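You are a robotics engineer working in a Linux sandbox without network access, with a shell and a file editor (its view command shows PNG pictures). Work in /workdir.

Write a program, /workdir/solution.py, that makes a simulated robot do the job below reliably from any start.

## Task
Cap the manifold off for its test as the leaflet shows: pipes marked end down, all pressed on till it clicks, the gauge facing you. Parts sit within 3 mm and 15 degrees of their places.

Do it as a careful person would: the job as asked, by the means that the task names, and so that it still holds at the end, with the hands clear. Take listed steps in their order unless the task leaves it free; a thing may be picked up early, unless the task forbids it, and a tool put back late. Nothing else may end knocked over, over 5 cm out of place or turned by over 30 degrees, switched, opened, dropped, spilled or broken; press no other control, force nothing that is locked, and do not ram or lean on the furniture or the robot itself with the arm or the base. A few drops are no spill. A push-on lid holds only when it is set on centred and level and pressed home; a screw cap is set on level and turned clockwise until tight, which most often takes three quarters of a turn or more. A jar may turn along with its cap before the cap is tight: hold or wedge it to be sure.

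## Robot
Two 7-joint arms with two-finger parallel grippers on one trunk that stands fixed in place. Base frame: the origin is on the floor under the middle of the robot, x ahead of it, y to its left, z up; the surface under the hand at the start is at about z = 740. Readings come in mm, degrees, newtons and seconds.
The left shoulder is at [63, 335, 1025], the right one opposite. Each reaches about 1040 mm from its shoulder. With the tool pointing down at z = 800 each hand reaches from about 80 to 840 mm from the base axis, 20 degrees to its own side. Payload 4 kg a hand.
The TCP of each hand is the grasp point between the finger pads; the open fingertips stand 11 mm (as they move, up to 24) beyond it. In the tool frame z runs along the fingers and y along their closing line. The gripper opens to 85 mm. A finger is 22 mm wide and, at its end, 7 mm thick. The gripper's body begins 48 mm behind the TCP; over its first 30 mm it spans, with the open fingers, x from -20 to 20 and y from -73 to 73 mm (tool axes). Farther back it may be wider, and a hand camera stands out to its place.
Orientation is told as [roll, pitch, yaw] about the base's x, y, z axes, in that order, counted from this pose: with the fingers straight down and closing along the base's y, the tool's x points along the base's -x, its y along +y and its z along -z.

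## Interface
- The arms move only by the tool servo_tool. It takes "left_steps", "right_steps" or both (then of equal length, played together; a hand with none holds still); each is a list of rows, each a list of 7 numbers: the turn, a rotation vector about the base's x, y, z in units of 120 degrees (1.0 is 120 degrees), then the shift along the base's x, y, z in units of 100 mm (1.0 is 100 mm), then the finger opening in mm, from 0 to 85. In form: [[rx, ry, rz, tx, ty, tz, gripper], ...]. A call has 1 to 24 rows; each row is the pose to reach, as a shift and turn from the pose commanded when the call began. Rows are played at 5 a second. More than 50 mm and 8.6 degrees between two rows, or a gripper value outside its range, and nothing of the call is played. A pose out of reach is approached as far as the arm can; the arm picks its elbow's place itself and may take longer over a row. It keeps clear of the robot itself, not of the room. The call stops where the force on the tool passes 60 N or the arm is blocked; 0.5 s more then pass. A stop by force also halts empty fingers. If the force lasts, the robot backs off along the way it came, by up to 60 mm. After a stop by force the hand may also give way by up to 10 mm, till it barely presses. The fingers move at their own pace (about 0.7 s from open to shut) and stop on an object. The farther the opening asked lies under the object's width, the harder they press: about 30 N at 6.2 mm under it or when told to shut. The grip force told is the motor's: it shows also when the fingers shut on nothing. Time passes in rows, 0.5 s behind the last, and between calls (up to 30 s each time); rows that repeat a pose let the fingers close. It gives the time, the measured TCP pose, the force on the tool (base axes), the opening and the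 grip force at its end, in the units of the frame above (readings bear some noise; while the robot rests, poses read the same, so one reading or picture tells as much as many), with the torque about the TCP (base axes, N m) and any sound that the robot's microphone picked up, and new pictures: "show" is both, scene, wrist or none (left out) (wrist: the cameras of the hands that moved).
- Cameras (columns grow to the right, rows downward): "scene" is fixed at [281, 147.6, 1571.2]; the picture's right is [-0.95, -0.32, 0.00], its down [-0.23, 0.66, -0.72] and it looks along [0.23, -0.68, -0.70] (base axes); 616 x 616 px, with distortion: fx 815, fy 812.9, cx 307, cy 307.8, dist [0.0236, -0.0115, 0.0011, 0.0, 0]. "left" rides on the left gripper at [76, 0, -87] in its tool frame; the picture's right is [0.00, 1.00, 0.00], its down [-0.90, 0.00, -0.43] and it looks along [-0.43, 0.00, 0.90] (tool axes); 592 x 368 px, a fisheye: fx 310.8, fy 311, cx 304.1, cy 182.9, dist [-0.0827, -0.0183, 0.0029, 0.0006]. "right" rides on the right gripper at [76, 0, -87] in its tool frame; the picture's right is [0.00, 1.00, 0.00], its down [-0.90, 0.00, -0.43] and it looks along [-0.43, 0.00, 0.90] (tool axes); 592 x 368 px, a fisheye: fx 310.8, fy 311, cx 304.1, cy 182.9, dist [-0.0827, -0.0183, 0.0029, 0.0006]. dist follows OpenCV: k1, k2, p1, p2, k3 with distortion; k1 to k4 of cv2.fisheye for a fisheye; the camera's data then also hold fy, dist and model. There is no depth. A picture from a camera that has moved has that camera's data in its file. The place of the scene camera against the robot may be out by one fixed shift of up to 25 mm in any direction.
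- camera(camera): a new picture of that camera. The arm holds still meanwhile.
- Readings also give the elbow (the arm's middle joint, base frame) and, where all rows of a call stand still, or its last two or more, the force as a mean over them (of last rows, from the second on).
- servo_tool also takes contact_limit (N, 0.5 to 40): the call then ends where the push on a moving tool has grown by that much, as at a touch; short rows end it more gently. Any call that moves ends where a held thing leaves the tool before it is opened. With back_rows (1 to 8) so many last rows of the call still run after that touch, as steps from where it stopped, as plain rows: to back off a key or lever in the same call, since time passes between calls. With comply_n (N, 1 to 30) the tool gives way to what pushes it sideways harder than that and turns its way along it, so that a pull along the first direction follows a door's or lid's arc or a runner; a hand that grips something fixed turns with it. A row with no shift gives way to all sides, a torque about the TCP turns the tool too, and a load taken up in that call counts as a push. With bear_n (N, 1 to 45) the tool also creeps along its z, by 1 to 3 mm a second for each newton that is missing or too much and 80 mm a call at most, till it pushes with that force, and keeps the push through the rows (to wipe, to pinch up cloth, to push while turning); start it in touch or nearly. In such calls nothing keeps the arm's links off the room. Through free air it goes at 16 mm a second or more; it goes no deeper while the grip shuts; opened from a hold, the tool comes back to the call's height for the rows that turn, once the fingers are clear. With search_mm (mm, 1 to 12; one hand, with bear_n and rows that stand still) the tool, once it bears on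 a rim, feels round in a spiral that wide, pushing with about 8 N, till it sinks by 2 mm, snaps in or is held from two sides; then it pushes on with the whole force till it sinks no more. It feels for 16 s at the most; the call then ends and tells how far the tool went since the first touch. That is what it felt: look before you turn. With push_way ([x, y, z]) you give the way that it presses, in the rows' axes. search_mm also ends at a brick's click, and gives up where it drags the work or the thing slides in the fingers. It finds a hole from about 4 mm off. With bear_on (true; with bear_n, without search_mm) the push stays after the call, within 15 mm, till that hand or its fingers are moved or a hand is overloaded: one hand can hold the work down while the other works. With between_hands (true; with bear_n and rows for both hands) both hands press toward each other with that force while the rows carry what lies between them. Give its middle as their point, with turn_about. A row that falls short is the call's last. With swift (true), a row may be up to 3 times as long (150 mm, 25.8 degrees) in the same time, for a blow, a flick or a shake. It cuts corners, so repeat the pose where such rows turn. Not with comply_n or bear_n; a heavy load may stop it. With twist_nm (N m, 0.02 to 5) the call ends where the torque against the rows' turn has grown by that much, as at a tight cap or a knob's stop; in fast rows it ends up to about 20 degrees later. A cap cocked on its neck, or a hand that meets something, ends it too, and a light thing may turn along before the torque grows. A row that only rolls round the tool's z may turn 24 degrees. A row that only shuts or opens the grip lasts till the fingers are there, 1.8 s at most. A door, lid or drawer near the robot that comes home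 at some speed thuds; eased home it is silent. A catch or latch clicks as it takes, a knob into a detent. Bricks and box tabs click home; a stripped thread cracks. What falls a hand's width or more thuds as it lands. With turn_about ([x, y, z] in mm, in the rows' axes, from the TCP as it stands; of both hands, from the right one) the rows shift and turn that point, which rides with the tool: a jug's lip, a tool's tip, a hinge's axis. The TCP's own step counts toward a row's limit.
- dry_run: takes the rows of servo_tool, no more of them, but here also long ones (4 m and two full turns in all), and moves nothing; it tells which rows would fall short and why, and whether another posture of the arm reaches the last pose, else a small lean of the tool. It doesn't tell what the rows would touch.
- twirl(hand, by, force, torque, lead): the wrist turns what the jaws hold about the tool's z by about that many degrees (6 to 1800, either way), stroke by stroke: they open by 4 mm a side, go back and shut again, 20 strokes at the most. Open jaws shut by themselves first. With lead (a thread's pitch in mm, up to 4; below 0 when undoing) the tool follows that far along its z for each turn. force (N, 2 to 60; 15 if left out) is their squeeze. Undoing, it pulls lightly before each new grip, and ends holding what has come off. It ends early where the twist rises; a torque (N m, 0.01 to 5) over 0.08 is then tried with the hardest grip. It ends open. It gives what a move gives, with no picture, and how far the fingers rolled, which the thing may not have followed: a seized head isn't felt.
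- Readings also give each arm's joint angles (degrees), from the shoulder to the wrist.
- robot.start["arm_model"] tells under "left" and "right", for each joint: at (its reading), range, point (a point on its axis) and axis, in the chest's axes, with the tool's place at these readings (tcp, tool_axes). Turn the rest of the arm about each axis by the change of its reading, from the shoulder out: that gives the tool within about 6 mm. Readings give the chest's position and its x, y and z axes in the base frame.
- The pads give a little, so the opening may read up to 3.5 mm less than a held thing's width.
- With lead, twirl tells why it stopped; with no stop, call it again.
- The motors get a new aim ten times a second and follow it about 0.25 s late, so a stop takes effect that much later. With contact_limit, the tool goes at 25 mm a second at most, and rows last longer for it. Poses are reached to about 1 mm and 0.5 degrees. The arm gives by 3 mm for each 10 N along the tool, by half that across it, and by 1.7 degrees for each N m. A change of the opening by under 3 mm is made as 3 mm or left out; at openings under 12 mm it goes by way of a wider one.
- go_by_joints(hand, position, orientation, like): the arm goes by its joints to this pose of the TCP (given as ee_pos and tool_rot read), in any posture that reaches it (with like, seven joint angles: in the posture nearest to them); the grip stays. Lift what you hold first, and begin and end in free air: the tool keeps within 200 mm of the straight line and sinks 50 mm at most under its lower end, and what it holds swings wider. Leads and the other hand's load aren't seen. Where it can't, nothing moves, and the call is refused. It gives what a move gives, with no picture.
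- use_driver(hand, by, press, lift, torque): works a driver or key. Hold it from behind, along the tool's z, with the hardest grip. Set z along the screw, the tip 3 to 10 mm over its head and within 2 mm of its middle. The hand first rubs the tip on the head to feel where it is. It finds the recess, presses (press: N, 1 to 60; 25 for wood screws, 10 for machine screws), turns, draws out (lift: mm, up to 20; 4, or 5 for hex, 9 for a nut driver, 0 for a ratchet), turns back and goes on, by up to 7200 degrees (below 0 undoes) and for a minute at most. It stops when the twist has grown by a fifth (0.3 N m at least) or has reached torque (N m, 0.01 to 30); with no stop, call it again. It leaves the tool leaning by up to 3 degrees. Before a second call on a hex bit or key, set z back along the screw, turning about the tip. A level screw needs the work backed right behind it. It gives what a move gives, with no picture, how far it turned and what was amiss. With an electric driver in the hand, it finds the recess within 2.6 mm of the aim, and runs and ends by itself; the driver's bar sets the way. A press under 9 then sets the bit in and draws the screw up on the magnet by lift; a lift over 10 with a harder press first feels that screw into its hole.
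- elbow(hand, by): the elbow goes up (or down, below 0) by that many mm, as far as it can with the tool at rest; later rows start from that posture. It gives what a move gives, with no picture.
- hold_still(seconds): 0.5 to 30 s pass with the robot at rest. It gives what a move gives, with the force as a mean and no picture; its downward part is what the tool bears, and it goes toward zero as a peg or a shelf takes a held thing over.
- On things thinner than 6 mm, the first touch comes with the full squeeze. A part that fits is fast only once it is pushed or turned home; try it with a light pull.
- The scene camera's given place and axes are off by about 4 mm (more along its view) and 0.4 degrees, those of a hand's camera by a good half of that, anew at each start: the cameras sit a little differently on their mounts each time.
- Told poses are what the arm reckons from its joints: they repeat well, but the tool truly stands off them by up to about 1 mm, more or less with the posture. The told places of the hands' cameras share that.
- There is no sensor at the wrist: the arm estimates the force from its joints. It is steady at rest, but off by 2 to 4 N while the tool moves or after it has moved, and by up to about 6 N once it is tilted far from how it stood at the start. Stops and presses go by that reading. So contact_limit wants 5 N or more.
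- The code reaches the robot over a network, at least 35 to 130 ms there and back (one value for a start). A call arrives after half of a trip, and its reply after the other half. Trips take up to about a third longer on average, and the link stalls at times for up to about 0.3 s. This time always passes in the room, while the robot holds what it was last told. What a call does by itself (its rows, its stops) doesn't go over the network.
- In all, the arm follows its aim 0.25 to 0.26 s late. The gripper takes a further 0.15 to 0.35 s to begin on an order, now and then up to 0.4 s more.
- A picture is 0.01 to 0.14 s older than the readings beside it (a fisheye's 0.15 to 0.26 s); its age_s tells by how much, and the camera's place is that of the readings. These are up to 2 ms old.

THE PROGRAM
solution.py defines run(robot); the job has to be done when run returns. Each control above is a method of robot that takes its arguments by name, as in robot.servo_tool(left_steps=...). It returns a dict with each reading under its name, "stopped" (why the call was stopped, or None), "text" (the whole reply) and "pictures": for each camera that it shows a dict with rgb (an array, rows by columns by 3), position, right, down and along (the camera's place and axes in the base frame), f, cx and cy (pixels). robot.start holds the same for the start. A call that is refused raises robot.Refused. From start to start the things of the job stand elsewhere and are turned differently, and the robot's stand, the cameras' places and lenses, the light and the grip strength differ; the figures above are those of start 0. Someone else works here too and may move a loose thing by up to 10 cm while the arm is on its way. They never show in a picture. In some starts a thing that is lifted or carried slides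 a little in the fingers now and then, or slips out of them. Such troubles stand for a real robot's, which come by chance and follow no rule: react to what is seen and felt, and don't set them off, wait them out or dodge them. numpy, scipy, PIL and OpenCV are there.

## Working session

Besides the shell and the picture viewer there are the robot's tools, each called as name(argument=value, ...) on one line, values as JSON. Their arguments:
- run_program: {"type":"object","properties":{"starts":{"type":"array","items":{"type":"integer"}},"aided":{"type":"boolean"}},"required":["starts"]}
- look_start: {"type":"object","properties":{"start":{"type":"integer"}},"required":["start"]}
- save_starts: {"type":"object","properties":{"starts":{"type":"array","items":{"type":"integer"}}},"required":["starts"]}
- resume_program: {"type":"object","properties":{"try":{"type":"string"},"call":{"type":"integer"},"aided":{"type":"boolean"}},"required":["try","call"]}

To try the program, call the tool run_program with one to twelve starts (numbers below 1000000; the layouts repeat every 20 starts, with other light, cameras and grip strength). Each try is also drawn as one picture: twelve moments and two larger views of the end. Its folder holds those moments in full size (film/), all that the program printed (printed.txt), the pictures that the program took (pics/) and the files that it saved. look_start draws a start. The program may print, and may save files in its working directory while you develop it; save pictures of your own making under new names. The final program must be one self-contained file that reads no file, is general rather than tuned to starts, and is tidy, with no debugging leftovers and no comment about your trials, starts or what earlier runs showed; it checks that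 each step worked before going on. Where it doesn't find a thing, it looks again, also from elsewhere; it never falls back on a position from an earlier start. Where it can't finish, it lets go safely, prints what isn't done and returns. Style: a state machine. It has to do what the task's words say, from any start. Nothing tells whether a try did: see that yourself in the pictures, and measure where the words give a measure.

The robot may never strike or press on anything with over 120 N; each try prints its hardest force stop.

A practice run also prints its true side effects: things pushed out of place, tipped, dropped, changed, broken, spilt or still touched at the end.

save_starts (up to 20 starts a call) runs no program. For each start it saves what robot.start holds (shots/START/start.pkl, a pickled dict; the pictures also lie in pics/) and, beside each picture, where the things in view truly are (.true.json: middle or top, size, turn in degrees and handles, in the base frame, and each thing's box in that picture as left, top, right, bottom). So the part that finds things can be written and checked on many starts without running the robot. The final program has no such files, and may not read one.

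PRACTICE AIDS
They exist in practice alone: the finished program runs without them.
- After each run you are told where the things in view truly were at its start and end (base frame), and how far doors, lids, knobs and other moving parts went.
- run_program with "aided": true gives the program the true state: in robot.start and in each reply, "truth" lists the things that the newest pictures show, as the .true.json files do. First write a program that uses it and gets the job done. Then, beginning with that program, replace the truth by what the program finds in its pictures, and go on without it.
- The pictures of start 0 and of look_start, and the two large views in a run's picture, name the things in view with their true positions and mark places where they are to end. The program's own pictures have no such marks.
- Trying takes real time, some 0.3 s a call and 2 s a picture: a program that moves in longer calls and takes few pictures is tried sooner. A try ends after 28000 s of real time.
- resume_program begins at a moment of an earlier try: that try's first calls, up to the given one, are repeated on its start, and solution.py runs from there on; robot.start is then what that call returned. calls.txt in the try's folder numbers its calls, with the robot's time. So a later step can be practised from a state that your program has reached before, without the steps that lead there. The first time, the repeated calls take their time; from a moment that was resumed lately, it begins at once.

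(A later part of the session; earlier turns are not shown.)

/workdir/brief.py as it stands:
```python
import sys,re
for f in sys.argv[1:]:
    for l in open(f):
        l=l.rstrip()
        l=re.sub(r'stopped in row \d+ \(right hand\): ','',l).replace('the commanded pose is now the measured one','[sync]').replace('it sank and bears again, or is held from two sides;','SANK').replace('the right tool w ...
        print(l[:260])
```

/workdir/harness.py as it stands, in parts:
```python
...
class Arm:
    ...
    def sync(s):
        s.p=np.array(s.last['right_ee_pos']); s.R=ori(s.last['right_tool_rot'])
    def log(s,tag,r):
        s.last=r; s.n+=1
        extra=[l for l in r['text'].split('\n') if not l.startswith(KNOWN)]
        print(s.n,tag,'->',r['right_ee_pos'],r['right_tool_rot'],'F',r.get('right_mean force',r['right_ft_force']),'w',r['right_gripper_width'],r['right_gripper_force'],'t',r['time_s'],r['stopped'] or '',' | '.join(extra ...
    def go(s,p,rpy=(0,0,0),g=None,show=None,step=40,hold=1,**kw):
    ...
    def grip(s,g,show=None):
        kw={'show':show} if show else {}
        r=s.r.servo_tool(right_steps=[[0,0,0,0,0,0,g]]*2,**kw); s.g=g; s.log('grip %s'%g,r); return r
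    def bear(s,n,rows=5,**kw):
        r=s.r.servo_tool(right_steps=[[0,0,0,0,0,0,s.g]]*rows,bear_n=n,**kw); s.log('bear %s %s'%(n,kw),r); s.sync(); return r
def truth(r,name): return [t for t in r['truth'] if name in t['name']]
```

```bash
cd /workdir; for s in 1 3; do python3 brief.py runs/005_start$s/printed.txt | grep -B3 -A16 'grip blue pipe' | cut -c1-150; done; python3 brief.py runs/005_start1/printed.txt | grep -E -B1 'push |heard' | cut -c1-170 | grep -v '^--' | head -40
```

```text
86 go [ 611. -286.  855.] -> [611.7, -286.7, 854.3] [0.0, 0.1, 0.0] F [1.0, -0.5, 0.4] w 30.5 0.0 t 135.4
87 go [ 611. -286.  815.] -> [611.2, -286.6, 814.3] [0.0, 0.1, 0.0] F [0.9, 0.8, 0.9] w 30.5 0.0 t 136.8
88 grip 0 -> [611.2, -286.5, 814.5] [0.0, 0.1, 0.0] F [1.1, 0.91, 1.1] w 15.1 41.5 t 138.3
     grip blue pipe [ -0.2   0.5 -25.5] 90.0 0 [611.0, -286.0, 789.0]
89 go [ 611. -286.  925.] -> [611.7, -286.3, 924.8] [0.0, 0.1, 0.0] F [1.0, 1.5, 0.2] w 15.1 42.0 t 140.0
     lift blue pipe [  0.3   0.3 -25.8] 90.0 0 [612.0, -286.0, 899.0]
90 go [ 633. -653.  925.] -> [633.1, -653.9, 923.7] [0.0, -0.2, -0.1] F [0.2, 2.2, 0.3] w 15.1 41.8 t 143.5
     carry blue pipe [ -3.1   0.9 -25.7] 90.0 21 [630.0, -653.0, 898.0]
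91 go [ 633. -653.  894.] -> [633.6, -653.3, 893.1] [0.0, -0.1, -0.1] F [-0.2, 1.2, 0.3] w 15.1 42.2 t 144.5
     hover blue pipe [ -3.6   0.3 -26.1] 90.0 21 [630.0, -653.0, 867.0]
92 go [ 633. -653.  869.] -> [633.1, -653.8, 883.4] [0.0, -0.1, -0.1] F [1.2, 0.4, 0.2] w 15.1 42.1 t 145.9 the force on the tool changed by as much a
     in blue pipe [ -4.1   0.8 -25.4] 90.0 24 [629.0, -653.0, 858.0]
!!!! rim
93 bear 25 {'search_mm': 4} -> [639.2, -649.8, 874.0] [-4.3, 6.4, -0.6] F [0.06, 0.04, 9.22] w 15.1 41.8 t 158.6 SANK [sync] went [6.7, 4.5, -3.6] | S
     search blue pipe [ -7.2  -1.2 -25. ] 90.0 34 [632.0, -651.0, 849.0]
94 grip 30 -> [639.5, -650.6, 872.8] [-4.3, 6.4, -0.6] F [-1.06, 2.16, 0.95] w 30.5 0.1 t 160.0
     open blue pipe [ -4.5  -0.4 -24.8] 92.0 39 [635.0, -651.0, 848.0]
95 go [ 633. -653.  925.] -> [633.4, -653.6, 924.2] [0.2, 0.0, 0.1] F [0.9, 0.3, -0.2] w 30.5 0.1 t 161.1
96 go [ 507. -334.  945.] -> [506.7, -334.9, 944.4] [-0.1, 0.0, 0.2] F [0.7, 1.7, 0.5] w 27.2 0.0 t 163.7
97 go [ 507. -334.  827.] -> [507.1, -334.9, 825.8] [-0.1, 0.1, 0.2] F [-0.6, 1.3, 1.2] w 27.2 0.0 t 165.0
86 go [ 611. -286.  855.] -> [610.8, -287.1, 855.0] [0.1, 0.0, 0.1] F [-0.1, 0.4, 0.1] w 30.2 0.0 t 139.9
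87 go [ 611. -286.  815.] -> [610.8, -287.0, 814.5] [0.1, 0.0, 0.1] F [0.1, 0.4, 1.8] w 30.2 0.0 t 141.2
88 grip 0 -> [610.9, -286.9, 814.8] [0.1, 0.0, 0.1] F [0.09, 0.47, 2.13] w 15.1 41.1 t 142.8
     grip blue pipe [  0.1  -0.1 -25.8] 90.0 0 [611.0, -287.0, 789.0]
89 go [ 611. -286.  925.] -> [611.1, -287.0, 925.1] [0.1, 0.0, 0.1] F [-0.5, -0.7, -0.9] w 15.1 40.7 t 144.6
     lift blue pipe [ -0.1   0.  -26.1] 90.0 0 [611.0, -287.0, 899.0]
90 go [ 633. -653.  925.] -> [632.8, -654.0, 924.7] [0.1, -0.1, -0.2] F [1.8, 0.6, 0.1] w 15.1 40.5 t 148.0
     carry blue pipe [ -4.8   0.  -27.7] 90.0 18 [628.0, -654.0, 897.0]
91 go [ 633. -653.  894.] -> [633.1, -653.6, 893.4] [0.1, -0.1, -0.1] F [1.1, -0.1, 0.1] w 15.1 40.4 t 148.9
     hover blue pipe [ -4.1  -0.4 -27.4] 90.0 18 [629.0, -654.0, 866.0]
92 go [ 633. -653.  869.] -> [632.9, -653.6, 889.6] [0.2, -0.2, -0.2] F [2.0, -0.6, 0.4] w 15.1 41.0 t 150.3 the force on the tool changed by as much 
     in blue pipe [ -3.9  -0.4 -27.6] 90.0 18 [629.0, -654.0, 862.0]
!!!! rim
93 bear 25 {'search_mm': 4} -> [632.5, -654.9, 879.1] [0.0, 2.6, 0.1] F [-0.05, 1.18, 8.8] w 15.1 40.7 t 154.9 SANK [sync] went [-0.3, -0.9, -10.7] | 
     search blue pipe [ -5.5  -0.1 -27.1] 90.0 23 [627.0, -655.0, 852.0]
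94 grip 30 -> [633.2, -655.3, 877.7] [0.0, 2.6, 0.1] F [0.35, 0.61, 1.25] w 30.2 0.0 t 156.2
     open blue pipe [109.8  37.3 -99.7] 172.0 142 [743.0, -618.0, 778.0]
95 go [ 633. -653.  925.] -> [633.7, -653.6, 924.0] [0.1, 0.4, 0.1] F [0.2, 0.1, 0.3] w 30.2 0.2 t 157.4
96 go [ 507. -334.  945.] -> [506.9, -334.1, 944.6] [0.1, 0.1, 0.0] F [0.7, -0.7, 0.3] w 27.4 0.1 t 160.0
97 go [ 507. -334.  827.] -> [507.3, -334.1, 825.9] [0.1, 0.2, 0.0] F [0.2, -0.1, -0.5] w 27.4 0.1 t 161.4
10 go [ 583. -488.  822.] -> [583.1, -488.4, 830.1] [0.1, -0.2, 0.1] F [-3.2, 2.6, 14.7] w 14.0 41.7 t 16.0
     push red valve handle [ -0.1   0.4 -17.1] -90.0 0 [583.0, -488.0, 813.0]
22 go [ 583. -543.  822.] -> [582.8, -543.5, 829.9] [0.0, -0.2, 0.0] F [-3.3, 3.7, 13.2] w 14.0 42.0 t 32.2
     push yellow valve handle [  0.2   0.5 -16.9] -90.0 0 [583.0, -543.0, 813.0]
34 go [ 583. -598.  822.] -> [582.6, -598.3, 829.9] [0.0, -0.2, 0.0] F [-4.0, 1.3, 12.2] w 14.0 42.4 t 49.8
     push green valve handle [  0.4   0.3 -16.9] -90.0 0 [583.0, -598.0, 813.0]
46 go [ 583. -653.  822.] -> [584.7, -653.1, 829.3] [-0.3, -0.3, 0.1] F [-1.2, 0.6, 11.4] w 14.0 41.8 t 65.9
     push blue valve handle [ -1.7   0.1 -16.3] -90.0 0 [583.0, -653.0, 813.0]
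58 go [ 633. -488.  858.] -> [633.7, -488.5, 865.0] [-0.1, -0.2, 0.1] F [-4.2, 2.6, 14.0] w 15.1 41.7 t 84.8
     push red pipe [  0.3   0.5 -25. ] 90.0 0 [634.0, -488.0, 840.0]
!!!! rim
70 bear 25 {'search_mm': 4} -> [632.4, -543.2, 863.8] [0.1, 0.4, 0.0] F [-0.35, 0.49, 9.31] w 15.1 41.6 t 110.1 SANK [sync] went [-0.7, 0.0, -24.2] | heard: snap | SANK [
81 go [ 633. -598.  858.] -> [633.8, -598.9, 865.5] [0.0, 0.0, 0.0] F [-3.3, 2.4, 10.3] w 15.1 42.1 t 128.4
     push green pipe [ -0.8   0.9 -25.5] 90.0 0 [633.0, -598.0, 840.0]
97 go [ 507. -334.  827.] -> [507.1, -334.9, 825.8] [-0.1, 0.1, 0.2] F [-0.6, 1.3, 1.2] w 27.2 0.0 t 165.0
98 go [ 507. -334.  787.] -> [507.0, -334.6, 786.2] [-0.1, 0.1, 0.1] F [0.1, 0.4, -0.5] w 27.2 0.0 t 166.3  heard: thud, thud
104 go [ 633. -488.  906.] -> [633.0, -488.1, 905.5] [-0.1, 0.1, 0.1] F [0.1, 1.0, 2.1] w 14.8 41.8 t 175.8
     push liner [  0.    0.1 -28.5] 90.0 0 [633.0, -488.0, 877.0]
116 go [ 633. -543.  906.] -> [633.1, -543.2, 905.0] [0.0, 0.2, 0.1] F [-0.8, 1.3, 1.9] w 14.8 42.0 t 193.1
     push liner [ -0.1   0.2 -29. ] 90.0 0 [633.0, -543.0, 876.0]
128 go [ 633. -598.  906.] -> [632.9, -598.4, 905.4] [-0.1, 0.1, 0.1] F [0.8, 1.2, 0.7] w 14.8 41.7 t 210.6
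     push liner [  0.1   0.4 -29.4] 90.0 1 [633.0, -598.0, 876.0]
140 go [ 633. -653.  906.] -> [633.2, -653.5, 905.4] [-0.1, 0.1, 0.1] F [-0.7, 1.3, 1.0] w 14.8 41.7 t 229.1
     push liner [ -0.2   0.5 -28.4] 90.0 0 [633.0, -653.0, 877.0]
152 go [ 633.  -488.   881.5] -> [634.4, -488.8, 889.5] [-0.2, -0.2, 0.1] F [-1.8, 1.3, 14.4] w 26.0 41.6 t 248.9
     push stop end [  0.6   0.8 -14.5] 64.0 0 [635.0, -488.0, 875.0]
153 go [ 633.  -488.   888.5] -> [633.7, -488.8, 889.9] [-0.1, 0.0, 0.1] F [0.0, 0.8, 5.3] w 26.0 41.9 t 249.8
154 grip 42 -> [633.0, -487.9, 887.8] [-0.1, 0.0, 0.1] F [0.35, -0.13, 2.91] w 42.0 0.0 t 251.2  heard: snap
164 go [ 633.  -543.   881.5] -> [633.5, -543.5, 888.9] [-0.1, -0.2, 0.1] F [-2.9, 2.4, 13.1] w 26.0 40.9 t 268.2
     push stop end [  0.5   0.5 -14.9] 119.0 0 [634.0, -543.0, 874.0]
165 go [ 633.  -543.   888.5] -> [633.5, -543.4, 889.1] [-0.1, 0.0, 0.1] F [-0.5, 1.3, 4.2] w 26.0 42.4 t 269.1
166 grip 42 -> [633.6, -543.4, 888.2] [-0.1, 0.0, 0.1] F [-0.32, 0.67, 2.64] w 41.7 0.0 t 270.5  heard: snap
176 go [ 633.  -598.   881.5] -> [634.3, -598.8, 889.8] [-0.2, -0.3, 0.1] F [-0.7, 1.3, 13.6] w 25.5 42.1 t 287.0
     push stop end [ -0.3  -0.2 -14.8] 92.0 0 [634.0, -599.0, 875.0]
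177 go [ 633.  -598.   888.5] -> [633.7, -598.5, 890.2] [-0.1, -0.1, 0.1] F [1.0, 1.4, 3.7] w 25.5 41.8 t 288.0
178 grip 42 -> [633.4, -598.6, 887.9] [-0.1, -0.1, 0.1] F [1.08, 1.07, 1.21] w 41.7 0.0 t 289.3  heard: snap
188 go [ 633.  -653.   881.5] -> [633.0, -653.4, 880.5] [0.0, 0.1, 0.1] F [-0.5, 0.9, -0.5] w 26.3 41.4 t 305.5
     push stop end [  0.    0.4 -14.5] 73.0 0 [633.0, -653.0, 866.0]
!!!! rim
200 bear 25 {'search_mm': 4} -> [581.1, -432.2, 861.2] [0.2, 0.0, 0.2] F [-2.58, 2.62, 7.59] w 48.7 41.5 t 326.5 SANK [sync] went [-1.2, 0.8, -20.5] | heard: snap | SANK 
```

```bash
cd /workdir
sed -i 's/        print(s.n,tag/        plog(s.n,tag/' harness.py
cat >> harness.py <<'EOF'
def plog(*a):
    with open('log.txt','a') as f: print(*a,file=f)
EOF
cat harness.py > solution.py; cat >> solution.py <<'EOF'
def run(robot):
    a=Arm(robot)
    def rel(tag,name,r=None):
        r=a.last
        t=min(truth(r,name),key=lambda t:np.linalg.norm(np.array(t['centre'])-r['right_ee_pos']+[0,0,25]),default=None)
        if t: plog('    ',tag,name,(np.array(t['centre'])-r['right_ee_pos']).round(1),t['yaw'],t['tilt'],t['centre'],t['size'] if name=='gauge' else '')
    def fix():
        if np.linalg.norm(a.p-a.last['right_ee_pos'])>1.2: a.sync()
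    def job(name,src,yaw,zg,op,dst,zh,zc,zs):
        x,y=src
        a.go([x,y,max(zc,a.p[2])],[0,0,yaw],g=op); fix()
        a.go([x,y,zg+40],[0,0,yaw])
        if name!='gauge':
            t=min(truth(a.last,name),key=lambda t:np.linalg.norm(np.array(t['centre'][:2])-src))
            if np.linalg.norm(np.array(t['centre'][:2])-src)>1.5:
                plog('!!!! moved',name,src,t); x,y=t['centre'][:2]
                if 'handle' in name: yaw=(t['yaw']+180)%180-90
                a.go([a.p[0],a.p[1],zc]);a.go([x,y,zc],[0,0,yaw]);a.go([x,y,zg+40],[0,0,yaw])
        a.go([x,y,zg],[0,0,yaw],step=15)
        r=a.grip(0); rel('grip',name); t0=r['time_s']; p0=a.p.copy()
        r=a.go([x,y,zc],[0,0,yaw],step=25); rel('lift',name)
        if not r['stopped']: r=a.go([*dst,zc],step=30); rel('carry',name)
        if not r['stopped']: r=a.go([*dst,zh]); rel('hover',name)
        if r['stopped'] or r['right_gripper_width']<5:
            plog('!!!! lost',name,'after',round(r['time_s']-t0,1),'moved',(a.p-p0).round(),'at',a.p); a.go([a.p[0],a.p[1],980],g=85,show='wrist')
            for t in truth(a.last,name): plog('!!!!    ',t['centre'],t['yaw'],t['tilt'])
            return False
        if name=='liner':
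            a.go([*dst,zs+3],step=4,contact_limit=8); rel('in',name)
            if a.last['stopped']: plog('!!!! rim',name); a.bear(10,search_mm=4); rel('search',name)
            a.grip(op); rel('open',name)
            a.go([*dst,915]); a.grip(0)
            a.go([*dst,893],step=2,contact_limit=15); rel('pressed',name)
        else:
            a.go([*dst,zs+4],step=4,contact_limit=10); rel('in',name)
            if a.last['stopped']: plog('!!!! rim',name); a.bear(25,search_mm=4); rel('search',name)
            else: a.go([*dst,zs-20],step=2,contact_limit=24); rel('push',name)
            a.grip(op); rel('open',name)
        a.go([*dst,zc]); fix()
        return True
    r=a.go([480,-600,1000],show='wrist')
    Y=dict(blue=-653,green=-598,yellow=-543,red=-488)
    T=r; ok={}
    for c,y in Y.items():
        h=truth(T,c+' valve')
        if not h: continue
        h=h[0]
        if h['centre'][1]<-790 and h['centre'][0]>540: continue
        job(c+' valve handle',h['centre'][:2],h['yaw']+90,767,30,(583,y),843,870,829)
    for (c,y),x in zip(Y.items(),(611,507,663,559)):
        ok[y]=job(c+' pipe',(x,-286),0,815,30,(633,y),894,925,865)
    for x,y in zip((507,559,611,663),Y.values()):
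        if ok[y]: job('liner',(x,-334),0,787,28,(633,y),928,945,906)
    for h,y in zip(truth(T,'stop end'),Y.values()):
        if ok[y]: job('stop end',h['centre'][:2],0,770,42,(633,y),919,935,888.5)
    job('gauge',(583,-765),0,812,70,(583,-432),895,960,863)
    a.go([500,-540,960],show='wrist')
EOF
```

```text
(no output)
```

run_program(starts=[0,2,4,6,9,10], aided=true)

```text
start 0: the program ran to its end; ended at 359 s after 199 calls; force stops 0; side effects: none; picture: runs/006_start0/film.png
truly, at the start (base frame, mm): white pipe liner middle [507.0, -334.0, 757.0], turned 90.0 degrees; white pipe liner middle [559.0, -334.0, 757.0], turned 90.0 degrees; white pipe liner middle [611.0, -334.0, 757.0], turned 90.0 degrees; white pipe liner middle [663.0, -334.0, 757.0], turned 90.0 degrees; red valve handle middle [381.0, -640.0, 750.0], turned -107.0 degrees; red pipe tail middle [559.0, -286.0, 789.0], turned 90.0 degrees; push-fit stop end middle [436.0, -474.0, 754.0], turned 123.0 degrees; yellow valve handle middle [451.0, -535.0, 750.0], turned -93.0 degrees; yellow pipe tail middle [663.0, -286.0, 789.0], turned 90.0 degrees; push-fit stop end middle [478.0, -399.0, 754.0], turned 81.0 degrees; green valve handle middle [424.0, -687.0, 750.0], turned -98.0 degrees; green pipe tail middle [507.0, -286.0, 789.0], turned 90.0 degrees; push-fit stop end middle [510.0, -508.0, 754.0], turned 100.0 degrees; blue valve handle middle [449.0, -633.0, 750.0], turned -77.0 degrees; blue pipe tail middle [611.0, -286.0, 789.0], turned 90.0 degrees; push-fit stop end middle [511.0, -568.0, 754.0], turned 72.0 degrees
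truly, at the end (base frame, mm): white pipe liner middle [633.0, -598.0, 871.0], turned 92.0 degrees; white pipe liner middle [633.0, -543.0, 871.0], turned 84.0 degrees; white pipe liner middle [633.0, -488.0, 871.0], turned 87.0 degrees; red valve handle middle [583.0, -488.0, 812.0], turned -90.0 degrees; red pipe tail middle [633.0, -488.0, 839.0], turned 89.0 degrees; push-fit stop end middle [633.0, -653.0, 873.0], turned 122.0 degrees; yellow valve handle middle [583.0, -543.0, 812.0], turned -90.0 degrees; yellow pipe tail middle [633.0, -543.0, 839.0], turned 89.0 degrees; push-fit stop end middle [633.0, -598.0, 873.0], turned 89.0 degrees; green valve handle middle [583.0, -598.0, 813.0], turned -89.0 degrees; green pipe tail middle [633.0, -598.0, 839.0], turned 90.0 degrees; push-fit stop end middle [633.0, -543.0, 873.0], turned 90.0 degrees; blue valve handle middle [583.0, -653.0, 813.0], turned -90.0 degrees; blue pipe tail middle [633.0, -653.0, 839.0], turned 90.0 degrees; push-fit stop end middle [633.0, -488.0, 874.0], turned 69.0 degrees; pressure gauge middle [583.0, -432.0, 838.0], turned -90.0 degrees

start 2: the program ran to its end; ended at 335 s after 188 calls; force stops 0; side effects: none; picture: runs/006_start2/film.png
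truly, at the start (base frame, mm): white pipe liner middle [507.0, -334.0, 757.0], turned 90.0 degrees; white pipe liner middle [559.0, -334.0, 757.0], turned 90.0 degrees; white pipe liner middle [611.0, -334.0, 757.0], turned 90.0 degrees; white pipe liner middle [663.0, -334.0, 757.0], turned 90.0 degrees; red valve handle middle [426.0, -643.0, 750.0], turned -73.0 degrees; red pipe tail middle [559.0, -286.0, 789.0], turned 90.0 degrees; push-fit stop end middle [418.0, -473.0, 754.0], turned 124.0 degrees; yellow valve handle middle [508.0, -543.0, 750.0], turned -95.0 degrees; yellow pipe tail middle [663.0, -286.0, 789.0], turned 90.0 degrees; push-fit stop end middle [501.0, -398.0, 754.0], turned 122.0 degrees; green valve handle middle [482.0, -810.0, 750.0], turned -87.0 degrees; green pipe tail middle [507.0, -286.0, 789.0], turned 90.0 degrees; push-fit stop end middle [473.0, -480.0, 754.0], turned 87.0 degrees; blue valve handle middle [395.0, -542.0, 750.0], turned -53.0 degrees; blue pipe tail middle [611.0, -286.0, 789.0], turned 90.0 degrees; push-fit stop end middle [516.0, -478.0, 754.0], turned 96.0 degrees
truly, at the end (base frame, mm): white pipe liner middle [633.0, -653.0, 871.0], turned 81.0 degrees; white pipe liner middle [633.0, -598.0, 871.0], turned 89.0 degrees; white pipe liner middle [634.0, -543.0, 871.0], turned 89.0 degrees; white pipe liner middle [633.0, -488.0, 871.0], turned 92.0 degrees; red valve handle middle [583.0, -488.0, 813.0], turned -90.0 degrees; red pipe tail middle [633.0, -488.0, 839.0], turned 90.0 degrees; push-fit stop end middle [633.0, -653.0, 873.0], turned 120.0 degrees; yellow valve handle middle [500.0, -632.0, 750.0], turned -95.0 degrees; yellow pipe tail middle [633.0, -543.0, 839.0], turned 90.0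 degrees; push-fit stop end middle [633.0, -598.0, 873.0], turned 122.0 degrees; green valve handle middle [583.0, -598.0, 813.0], turned -89.0 degrees; green pipe tail middle [633.0, -598.0, 839.0], turned 90.0 degrees; push-fit stop end middle [226.0, 167.0, 753.0], turned -66.0 degrees; blue valve handle middle [583.0, -653.0, 813.0], turned -90.0 degrees; blue pipe tail middle [633.0, -653.0, 839.0], turned 90.0 degrees; push-fit stop end middle [525.0, -505.0, 753.0], turned 19.0 degrees

start 4: the program ran to its end; ended at 318 s after 186 calls; force stops 0; side effects: none; picture: runs/006_start4/film.png
truly, at the start (base frame, mm): white pipe liner middle [507.0, -334.0, 757.0], turned 90.0 degrees; white pipe liner middle [559.0, -334.0, 757.0], turned 90.0 degrees; white pipe liner middle [611.0, -334.0, 757.0], turned 90.0 degrees; white pipe liner middle [663.0, -334.0, 757.0], turned 90.0 degrees; red valve handle middle [491.0, -720.0, 750.0], turned -97.0 degrees; red pipe tail middle [559.0, -286.0, 789.0], turned 90.0 degrees; push-fit stop end middle [417.0, -483.0, 754.0], turned 67.0 degrees; yellow valve handle middle [440.0, -618.0, 750.0], turned -118.0 degrees; yellow pipe tail middle [663.0, -286.0, 789.0], turned 90.0 degrees; push-fit stop end middle [414.0, -540.0, 754.0], turned 79.0 degrees; green valve handle middle [581.0, -837.0, 750.0], turned -56.0 degrees; green pipe tail middle [507.0, -286.0, 789.0], turned 90.0 degrees; push-fit stop end middle [507.0, -430.0, 754.0], turned 102.0 degrees; blue valve handle middle [474.0, -532.0, 750.0], turned -50.0 degrees; blue pipe tail middle [611.0, -286.0, 789.0], turned 90.0 degrees; push-fit stop end middle [483.0, -479.0, 754.0], turned 87.0 degrees
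truly, at the end (base frame, mm): white pipe liner middle [633.0, -653.0, 871.0], turned 91.0 degrees; white pipe liner middle [634.0, -598.0, 871.0], turned 91.0 degrees; white pipe liner middle [634.0, -543.0, 871.0], turned 91.0 degrees; white pipe liner middle [633.0, -488.0, 871.0], turned 90.0 degrees; red valve handle middle [583.0, -487.0, 813.0], turned -90.0 degrees; red pipe tail middle [633.0, -488.0, 839.0], turned 90.0 degrees; push-fit stop end middle [633.0, -653.0, 873.0], turned 62.0 degrees; yellow valve handle middle [583.0, -543.0, 813.0], turned -90.0 degrees; yellow pipe tail middle [633.0, -543.0, 839.0], turned 90.0 degrees; push-fit stop end middle [633.0, -598.0, 874.0], turned 89.0 degrees; green valve handle middle [581.0, -837.0, 750.0], turned -56.0 degrees; green pipe tail middle [633.0, -598.0, 839.0], turned 91.0 degrees; push-fit stop end middle [633.0, -543.0, 874.0], turned 100.0 degrees; blue valve handle middle [583.0, -653.0, 812.0], turned -90.0 degrees; blue pipe tail middle [633.0, -653.0, 839.0], turned 90.0 degrees; push-fit stop end middle [633.0, -488.0, 874.0], turned 88.0 degrees

start 6: the program ran to its end; ended at 356 s after 197 calls; force stops 0; side effects: none; picture: runs/006_start6/film.png
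truly, at the start (base frame, mm): white pipe liner middle [507.0, -334.0, 757.0], turned 90.0 degrees; white pipe liner middle [559.0, -334.0, 757.0], turned 90.0 degrees; white pipe liner middle [611.0, -334.0, 757.0], turned 90.0 degrees; white pipe liner middle [663.0, -334.0, 757.0], turned 90.0 degrees; red valve handle middle [409.0, -649.0, 750.0], turned -92.0 degrees; red pipe tail middle [559.0, -286.0, 789.0], turned 90.0 degrees; push-fit stop end middle [426.0, -392.0, 754.0], turned 98.0 degrees; yellow valve handle middle [436.0, -564.0, 750.0], turned -114.0 degrees; yellow pipe tail middle [663.0, -286.0, 789.0], turned 90.0 degrees; push-fit stop end middle [460.0, -451.0, 754.0], turned 91.0 degrees; green valve handle middle [438.0, -709.0, 750.0], turned -96.0 degrees; green pipe tail middle [507.0, -286.0, 789.0], turned 90.0 degrees; push-fit stop end middle [434.0, -506.0, 754.0], turned 88.0 degrees; blue valve handle middle [488.0, -603.0, 750.0], turned -89.0 degrees; blue pipe tail middle [611.0, -286.0, 789.0], turned 90.0 degrees; push-fit stop end middle [522.0, -529.0, 754.0], turned 90.0 degrees
truly, at the end (base frame, mm): white pipe liner middle [633.0, -653.0, 871.0], turned 89.0 degrees; white pipe liner middle [632.0, -598.0, 871.0], turned 90.0 degrees; red valve handle middle [583.0, -488.0, 813.0], turned -90.0 degrees; red pipe tail middle [633.0, -488.0, 839.0], turned 90.0 degrees; push-fit stop end middle [633.0, -653.0, 874.0], turned 91.0 degrees; yellow valve handle middle [583.0, -543.0, 813.0], turned -90.0 degrees; yellow pipe tail middle [633.0, -543.0, 839.0], turned 90.0 degrees; push-fit stop end middle [633.0, -598.0, 873.0], turned 91.0 degrees; green valve handle middle [583.0, -598.0, 812.0], turned -90.0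 degrees; green pipe tail middle [633.0, -598.0, 839.0], turned 90.0 degrees; push-fit stop end middle [633.0, -543.0, 874.0], turned 89.0 degrees; blue valve handle middle [583.0, -653.0, 813.0], turned -90.0 degrees; blue pipe tail middle [633.0, -653.0, 839.0], turned 90.0 degrees; push-fit stop end middle [633.0, -488.0, 873.0], turned 90.0 degrees; pressure gauge middle [583.0, -432.0, 838.0], turned -90.0 degrees; brown abrasive block middle [495.0, 55.0, 755.0], turned -90.0 degrees

start 9: the program ran to its end; ended at 336 s after 197 calls; force stops 0; side effects: none; picture: runs/006_start9/film.png
truly, at the start (base frame, mm): white pipe liner middle [507.0, -334.0, 757.0], turned 90.0 degrees; white pipe liner middle [559.0, -334.0, 757.0], turned 90.0 degrees; white pipe liner middle [611.0, -334.0, 757.0], turned 90.0 degrees; white pipe liner middle [663.0, -334.0, 757.0], turned 90.0 degrees; red valve handle middle [464.0, -713.0, 750.0], turned -129.0 degrees; red pipe tail middle [559.0, -286.0, 789.0], turned 90.0 degrees; push-fit stop end middle [514.0, -394.0, 754.0], turned 108.0 degrees; yellow valve handle middle [505.0, -617.0, 750.0], turned -111.0 degrees; yellow pipe tail middle [663.0, -286.0, 789.0], turned 90.0 degrees; push-fit stop end middle [468.0, -424.0, 754.0], turned 90.0 degrees; green valve handle middle [424.0, -649.0, 750.0], turned -118.0 degrees; green pipe tail middle [507.0, -286.0, 789.0], turned 90.0 degrees; push-fit stop end middle [472.0, -496.0, 754.0], turned 83.0 degrees; blue valve handle middle [498.0, -661.0, 750.0], turned -84.0 degrees; blue pipe tail middle [611.0, -286.0, 789.0], turned 90.0 degrees; push-fit stop end middle [477.0, -549.0, 754.0], turned 116.0 degrees
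truly, at the end (base frame, mm): white pipe liner middle [633.0, -653.0, 871.0], turned 91.0 degrees; white pipe liner middle [633.0, -598.0, 871.0], turned 85.0 degrees; white pipe liner middle [633.0, -542.0, 871.0], turned 90.0 degrees; white pipe liner middle [633.0, -488.0, 871.0], turned 92.0 degrees; red valve handle middle [583.0, -488.0, 813.0], turned -90.0 degrees; red pipe tail middle [633.0, -488.0, 839.0], turned 91.0 degrees; push-fit stop end middle [634.0, -653.0, 874.0], turned 114.0 degrees; yellow valve handle middle [583.0, -543.0, 813.0], turned -90.0 degrees; yellow pipe tail middle [633.0, -543.0, 839.0], turned 90.0 degrees; push-fit stop end middle [633.0, -598.0, 873.0], turned 90.0 degrees; green valve handle middle [583.0, -598.0, 813.0], turned -90.0 degrees; green pipe tail middle [633.0, -598.0, 839.0], turned 90.0 degrees; push-fit stop end middle [633.0, -542.0, 874.0], turned 88.0 degrees; blue valve handle middle [584.0, -653.0, 813.0], turned -90.0 degrees; blue pipe tail middle [633.0, -653.0, 839.0], turned 91.0 degrees; push-fit stop end middle [633.0, -488.0, 873.0], turned 118.0 degrees

start 10: the program ran to its end; ended at 339 s after 190 calls; force stops 0; side effects: none; picture: runs/006_start10/film.png
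truly, at the start (base frame, mm): white pipe liner middle [507.0, -334.0, 757.0], turned 90.0 degrees; white pipe liner middle [559.0, -334.0, 757.0], turned 90.0 degrees; white pipe liner middle [611.0, -334.0, 757.0], turned 90.0 degrees; white pipe liner middle [663.0, -334.0, 757.0], turned 70.0 degrees; red valve handle middle [429.0, -688.0, 750.0], turned -92.0 degrees; red pipe tail middle [559.0, -286.0, 789.0], turned 90.0 degrees; push-fit stop end middle [434.0, -421.0, 754.0], turned 91.0 degrees; yellow valve handle middle [489.0, -607.0, 750.0], turned -91.0 degrees; yellow pipe tail middle [663.0, -286.0, 789.0], turned 90.0 degrees; push-fit stop end middle [509.0, -431.0, 754.0], turned 84.0 degrees; green valve handle middle [496.0, -695.0, 750.0], turned -97.0 degrees; green pipe tail middle [507.0, -286.0, 789.0], turned 90.0 degrees; push-fit stop end middle [439.0, -484.0, 754.0], turned 84.0 degrees; blue valve handle middle [488.0, -646.0, 750.0], turned -105.0 degrees; blue pipe tail middle [611.0, -286.0, 789.0], turned 90.0 degrees; push-fit stop end middle [493.0, -563.0, 754.0], turned 104.0 degrees
truly, at the end (base frame, mm): white pipe liner middle [634.0, -653.0, 871.0], turned 88.0 degrees; white pipe liner middle [633.0, -598.0, 871.0], turned 91.0 degrees; white pipe liner middle [633.0, -543.0, 871.0], turned 90.0 degrees; white pipe liner middle [633.0, -487.0, 871.0], turned 68.0 degrees; red valve handle middle [583.0, -488.0, 813.0], turned -90.0 degrees; red pipe tail middle [633.0, -488.0, 839.0], turned 91.0 degrees; push-fit stop end middle [428.0, -464.0, 753.0], turned -169.0 degrees; yellow valve handle middle [583.0, -543.0, 813.0], turned -90.0 degrees; yellow pipe tail middle [633.0, -543.0, 839.0], turned 90.0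 degrees; push-fit stop end middle [633.0, -598.0, 873.0], turned 87.0 degrees; green valve handle middle [583.0, -598.0, 813.0], turned -90.0 degrees; green pipe tail middle [633.0, -598.0, 839.0], turned 90.0 degrees; push-fit stop end middle [440.0, -494.0, 754.0], turned 90.0 degrees; blue valve handle middle [583.0, -653.0, 813.0], turned -90.0 degrees; blue pipe tail middle [633.0, -653.0, 839.0], turned 90.0 degrees; push-fit stop end middle [633.0, -488.0, 874.0], turned 105.0 degrees
```

```bash
cd /workdir; for d in $(ls -d runs/* | tail -6); do echo $d; grep '!!!!' $d/log.txt | cut -c1-200; done
```

```text
runs/006_start0
!!!! rim red valve handle
!!!! rim liner
!!!! rim liner
!!!! rim gauge
runs/006_start10
!!!! rim red pipe
!!!! lost stop end after 1.5 moved [  0.  -0. 108.] at [ 434.3 -421.4  877.8]
!!!!     [429.0, -459.0, 753.0] -172.0 90
!!!!     [509.0, -431.0, 754.0] 84.0 0
!!!!     [439.0, -486.0, 754.0] 85.0 0
!!!!     [493.0, -563.0, 754.0] 104.0 0
!!!! moved stop end [439.0, -484.0] {'name': 'push-fit stop end', 'centre': [439.0, -486.0, 754.0], 'size': [26.0, 26.0, 29.0], 'yaw': 85.0, 'tilt': 0, 'foot_top_z': [740.0, 769.0]}
!!!! lost stop end after 1.0 moved [ 1. -0. 60.] at [ 439.8 -486.5  829.6]
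!!!!     [428.0, -464.0, 753.0] -169.0 89
!!!!     [633.0, -598.0, 873.0] 87.0 0
!!!!     [440.0, -494.0, 754.0] 90.0 0
!!!!     [493.0, -563.0, 754.0] 104.0 0
!!!! rim gauge
runs/006_start2
!!!! moved yellow valve handle [508.0, -543.0] {'name': 'yellow valve handle', 'centre': [503.0, -596.0, 750.0], 'size': [14.0, 42.0, 20.0], 'yaw': -95.0, 'tilt': 0, 'foot_top_z': [740.0, 760.0]}
!!!! lost yellow valve handle after 4.7 moved [80. 53. 76.] at [ 583. -543.  843.]
!!!!     [500.0, -632.0, 750.0] -95.0 0
!!!! rim liner
!!!! rim stop end
!!!! lost stop end after 2.1 moved [ -0.  -0. 164.] at [ 472.7 -480.3  934.1]
!!!!     [633.0, -653.0, 873.0] 120.0 0
!!!!     [633.0, -598.0, 873.0] 122.0 0
!!!!     [336.0, -75.0, 753.0] 114.0 90
!!!!     [516.0, -478.0, 754.0] 96.0 0
!!!! lost stop end after 1.4 moved [-0.  0. 95.] at [ 515.5 -477.9  865. ]
!!!!     [633.0, -653.0, 873.0] 120.0 0
!!!!     [633.0, -598.0, 873.0] 122.0 0
!!!!     [226.0, 167.0, 753.0] -66.0 90
!!!!     [525.0, -505.0, 753.0] 19.0 90
!!!! rim gauge
runs/006_start4
!!!! rim gauge
runs/006_start6
!!!! rim red pipe
!!!! rim gauge
runs/006_start9
!!!! rim gauge
```

```bash
cd /workdir; for s in 0 4 9; do echo; python3 brief.py runs/006_start$s/log.txt | grep -E -B1 '^ +(push|pressed|search) ' | grep -v '^--' | paste - - | sed -E 's/^[0-9]+ (go|bear)[^>]*> //; s/the force on the tool changed.*as the tool got ?//; s/ t [0-9.]+//; s/\[[-0-9., ]*\] F/F/' | cut -c1-170 | head -$((s==0?20:0)); python3 brief.py runs/006_start$s/log.txt | grep -o 'heard: [a-z, ]*' | sort | uniq -c;  done; tail -12 runs/006_start9/log.txt | cut -c1-150
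```

```text
[583.2, -652.7, 830.3] F [-1.7, 4.5, 2.1] w 14.0 30.2 the force on the tool c	     push blue valve handle [ -0.2  -0.3 -17.3] -90.0 0 [583.0, -653.0, 813.0]
[584.0, -597.1, 826.0] F [-0.7, 0.9, 2.1] w 14.0 29.7 the force on the tool	     push green valve handle [  0.   -0.9 -11. ] -90.0 6 [584.0, -598.0, 815.0]
[583.4, -542.5, 826.4] F [0.6, -1.4, -2.1] w 14.0 29.9 heard: snap | the forc	     push yellow valve handle [ -0.4  -0.5 -14.4] -90.0 0 [583.0, -543.0, 812.0]
[582.4, -487.3, 828.2] F [-2.78, -1.25, 7.86] w 14.0 30.2 SANK [sync] went [-1.1, 0.8, -8.7] | heard: snap | SANK [sync]	     search red valve handle [  0.6  -0.7 -16.2] 
[633.8, -652.4, 862.2] F [-7.9, 5.0, 21.2] w 15.2 29.7  heard: snap	     push blue pipe [ -0.8  -0.6 -23.2] 90.0 0 [633.0, -653.0, 839.0]
[634.2, -597.5, 865.5] F [-1.5, 2.5, 3.3] w 15.2 29.4 heard: snap | the forc	     push green pipe [ -1.2  -0.5 -26.5] 90.0 0 [633.0, -598.0, 839.0]
[634.0, -542.4, 860.6] F [-5.0, 1.0, 20.8] w 15.2 30.0  heard: snap	     push yellow pipe [ -1.   -0.6 -21.6] 90.0 0 [633.0, -543.0, 839.0]
[632.9, -487.3, 864.3] F [-0.1, -2.2, 2.4] w 15.2 29.9 heard: snap | the fo	     push red pipe [  0.1  -0.7 -25.3] 90.0 0 [633.0, -488.0, 839.0]
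[633.7, -653.0, 906.4] F [0.3, -1.1, 0.3] w 0.0 19.4 the force on the too	     pressed liner [  0.3   0.  -35.4] 89.0 0 [634.0, -653.0, 871.0]
[633.6, -596.9, 904.0] F [0.26, -0.19, 6.66] w 14.8 29.6 SANK [sync] went [0.2, 1.1, -6.3] | SANK [sync]	     search liner [ -0.6  -1.1 -29. ] 90.0 1 [633.0, -598.0, 875.
[633.8, -597.0, 906.4] F [-1.6, -1.8, -0.1] w 0.0 19.3 the force on the 	     pressed liner [ -0.8  -1.  -35.4] 91.0 0 [633.0, -598.0, 871.0]
[634.7, -543.5, 904.0] F [-1.2, 0.38, 6.3] w 14.8 29.7 SANK [sync] went [0.9, -0.2, -15.9] | heard: pop | SANK [sync]	     search liner [ -0.7  -0.5 -29. ] 90.0 1 [634.0,
[633.3, -543.6, 906.3] F [1.7, 0.0, 2.5] w 0.0 19.7 the force on the too	     pressed liner [ -0.3   1.6 -35.3] 84.0 0 [633.0, -542.0, 871.0]
[633.6, -488.0, 906.4] F [-0.6, 1.7, 0.8] w 0.0 19.8 the force on the tool 	     pressed liner [ -0.6   0.  -35.4] 90.0 0 [633.0, -488.0, 871.0]
[634.1, -652.9, 888.1] F [0.0, -0.3, 0.4] w 26.0 29.8 heard: snap, pop	     push stop end [ -1.1  -1.1 -15.1] 122.0 0 [633.0, -654.0, 873.0]
[634.7, -597.3, 884.5] F [-3.2, 0.8, 19.8] w 25.6 29.8  heard: snap	     push stop end [ -1.7  -0.7 -11.5] 89.0 0 [633.0, -598.0, 873.0]
[634.7, -542.2, 882.4] F [-3.9, 3.7, 19.4] w 25.2 29.5  heard: snap, snap	     push stop end [-1.7 -0.8 -9.4] 90.0 0 [633.0, -543.0, 873.0]
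[634.9, -487.8, 882.6] F [-3.9, 1.8, 19.5] w 26.0 30.3  heard: snap	     push stop end [-1.9 -1.2 -8.6] 69.0 0 [633.0, -489.0, 874.0]
      2 heard: pop
      1 heard: pop 
      6 heard: snap
      5 heard: snap 
      1 heard: snap, pop
      1 heard: snap, snap

      1 heard: pop
      1 heard: pop 
      2 heard: snap
      7 heard: snap 

      7 heard: snap 
187 go [ 583. -765.  852.] -> [583.1, -764.1, 851.3] [-0.1, 0.1, 0.2] F [-2.1, -2.0, 0.5] w 69.7 0.1 t 316.0  
188 go [ 583. -765.  812.] -> [582.8, -764.4, 811.8] [-0.1, 0.1, 0.2] F [-0.5, -1.5, 2.3] w 69.7 0.1 t 317.3  
189 grip 0 -> [582.8, -764.5, 812.1] [-0.1, 0.1, 0.2] F [-0.57, -1.64, 2.35] w 48.7 35.9 t 319.4  
190 go [ 583. -765.  960.] -> [582.6, -764.4, 959.9] [-0.1, 0.1, 0.2] F [-0.5, -1.5, 0.8] w 48.7 35.6 t 321.3  
191 go [ 583. -432.  960.] -> [583.1, -431.8, 959.9] [-0.1, 0.0, 0.2] F [-0.3, -0.5, -0.8] w 48.7 34.9 t 324.5  
192 go [ 583. -432.  895.] -> [583.1, -431.6, 894.4] [-0.1, 0.0, 0.2] F [-2.0, 0.7, 2.6] w 48.7 35.1 t 325.6  
193 go [ 583. -432.  867.] -> [582.9, -431.7, 882.8] [-0.1, 0.1, 0.2] F [-3.5, -1.2, 0.7] w 48.7 36.0 t 327.4 stopped in row 6 (right hand): the force
!!!! rim gauge
194 bear 25 {'search_mm': 4} -> [581.1, -432.2, 862.0] [-0.2, 0.0, 0.3] F [-4.41, -0.96, 7.91] w 48.7 35.8 t 331.2 stopped in row 5 (right hand): it s
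195 grip 70 -> [581.7, -432.9, 862.0] [-0.2, 0.0, 0.3] F [-1.76, -0.55, 2.32] w 70.8 0.1 t 332.6  
196 go [ 583. -432.  960.] -> [583.4, -432.7, 960.2] [0.2, 0.0, -0.2] F [-1.0, 0.2, 2.3] w 70.8 0.0 t 333.9  
197 go [ 500. -540.  960.] -> [500.4, -540.5, 959.6] [0.2, 0.0, -0.2] F [-0.76, -0.65, 0.79] w 70.8 0.0 t 335.6  
```

```bash
cd /workdir; for s in 0 2 4 6 9 10; do echo; python3 - <<EOF
import re
L=open('runs/006_start$s/log.txt').read().split('\n')
out=[]
for i,l in enumerate(L):
    m=re.search('heard: ([a-z, ]*)',l)
    if m:
        nx=next(x for x in L[i+1:] if x.startswith('    '))
        out.append(l.split()[1]+'/'+' '.join(nx.split('[')[0].split()).replace('valve handle','H')+':'+m.group(1).strip())
print('; '.join(out))
EOF
done
```

```text
Traceback (most recent call last):
  File "<stdin>", line 7, in <module>
StopIteration
Traceback (most recent call last):
  File "<stdin>", line 7, in <module>
StopIteration
Traceback (most recent call last):
  File "<stdin>", line 7, in <module>
StopIteration
Traceback (most recent call last):
  File "<stdin>", line 7, in <module>
StopIteration
Traceback (most recent call last):
  File "<stdin>", line 7, in <module>
StopIteration
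Traceback (most recent call last):
  File "<stdin>", line 7, in <module>
StopIteration
```

```bash
cd /workdir; cat > sounds.py <<'EOF'
import re,sys
for f in sys.argv[1:]:
    L=open(f+'/log.txt').read().split('\n')
    out=[]
    for i,l in enumerate(L):
        m=re.search('heard: ([a-z, ]*)',l)
        if m:
            nx=next((x for x in L[i+1:] if x.startswith('    ')),'gauge')
            out.append(l.split()[1]+'/'+' '.join(nx.split('[')[0].split()).replace('valve handle','H')+':'+m.group(1).strip())
    print(f,'; '.join(out))
EOF
python3 sounds.py runs/006_start{0,4,6,9}
cat harness.py > solution.py; cat >> solution.py <<'EOF'
def run(robot):
    a=Arm(robot)
    def rel(tag,name,r=None):
        r=a.last
        t=min(truth(r,name),key=lambda t:np.linalg.norm(np.array(t['centre'])-r['right_ee_pos']+[0,0,25]),default=None)
        if t: plog('    ',tag,name,(np.array(t['centre'])-r['right_ee_pos']).round(1),t['yaw'],t['tilt'],t['centre'],t['size'] if name=='gauge' else '')
    def fix():
        if np.linalg.norm(a.p-a.last['right_ee_pos'])>1.2: a.sync()
    def job(name,src,yaw,zg,op,dst,zh,zc,zs,top):
        x,y=src
        a.go([x,y,max(zc,a.p[2])],[0,0,yaw],g=op); fix()
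        a.go([x,y,zg+40],[0,0,yaw])
        a.go([x,y,zg],[0,0,yaw],step=15)
        r=a.grip(0); rel('grip',name); t0=r['time_s']; p0=a.p.copy()
        r=a.go([x,y,zc],[0,0,yaw],step=25); rel('lift',name)
        if not r['stopped']: r=a.go([*dst,zc],step=30); rel('carry',name)
        if not r['stopped']: r=a.go([*dst,zh],show='wrist' if name=='gauge' else None); rel('hover',name)
        if r['stopped'] or r['right_gripper_width']<5:
            plog('!!!! lost',name,'after',round(r['time_s']-t0,1),'moved',(a.p-p0).round(),'at',a.p); a.go([a.p[0],a.p[1],980],g=85,show='wrist')
            for t in truth(a.last,name): plog('!!!!    ',t['centre'],t['yaw'],t['tilt'])
            return False
        a.go([*dst,zs+3],step=4,contact_limit=9); rel('in',name)
        if a.last['stopped']: plog('!!!! rim',name); a.bear(9,search_mm=4); rel('search',name)
        a.grip(op); rel('open',name)
        a.go([*dst,top+32]); fix(); a.grip(0)
        for n in (8,14,20,26,32,38):
            a.go([*dst,top+27]); fix()
            r=a.bear(n,rows=6); rel('pressed%d'%n,name)
            a.go(a.p+[0,0,25]); a.sync()
            if 'snap' in r['text']+a.last['text']: break
        a.go([*dst,max(zc,a.p[2])]); fix()
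        return True
    r=a.go([480,-600,1000],show='wrist')
    Y=dict(blue=-653,green=-598,yellow=-543,red=-488)
    T=r; ok={}
    for c,y in Y.items():
        h=truth(T,c+' valve')
        if not h: continue
        h=h[0]
        if h['centre'][1]<-790 and h['centre'][0]>540: continue
        job(c+' valve handle',h['centre'][:2],h['yaw']+90,767,30,(583,y),843,870,829,823)
    for (c,y),x in zip(Y.items(),(611,507,663,559)):
        ok[y]=job(c+' pipe',(x,-286),0,815,30,(633,y),894,925,865,882)
    for x,y in zip((507,559,611,663),Y.values()):
        if ok[y]: job('liner',(x,-334),0,787,28,(633,y),928,945,906,883)
    for h,y in zip(truth(T,'stop end'),Y.values()):
        if ok[y]: job('stop end',h['centre'][:2],0,770,42,(633,y),919,935,888.5,889)
    job('gauge',(585,-765),0,812,70,(583,-432),895,960,863,880)
    a.go([500,-540,960],show='wrist')
EOF
```

```text
runs/006_start0 go/push yellow H:snap; bear/search red H:snap; go/push blue pipe:snap; go/push green pipe:snap; go/push yellow pipe:snap; go/push red pipe:snap; bear/search liner:pop; grip/open liner:snap; go/push stop end:snap, pop; grip/open stop end:snap; go/push stop end:snap; go/in stop end:pop; go/push stop end:snap, snap; go/in stop end:pop; go/push stop end:snap; bear/gauge:snap
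runs/006_start4 go/push blue H:snap; go/push blue pipe:snap; go/push green pipe:snap; go/push yellow pipe:snap; go/push red pipe:snap; go/in liner:pop; grip/open liner:snap; go/push stop end:snap; go/push stop end:pop; grip/open stop end:snap; bear/gauge:snap
runs/006_start6 go/push green H:snap; go/push blue pipe:snap; go/push green pipe:snap; go/push yellow pipe:snap; go/pressed liner:snap; go/push stop end:pop; grip/open stop end:snap; go/push stop end:snap, pop; grip/open stop end:snap; go/push stop end:pop; grip/open stop end:snap; go/push stop end:snap, pop; grip/open stop end:snap; bear/gauge:snap
runs/006_start9 go/push blue pipe:snap; go/push green pipe:snap; go/push yellow pipe:snap; go/push red pipe:snap; go/push stop end:snap; go/push stop end:snap; bear/gauge:snap
```

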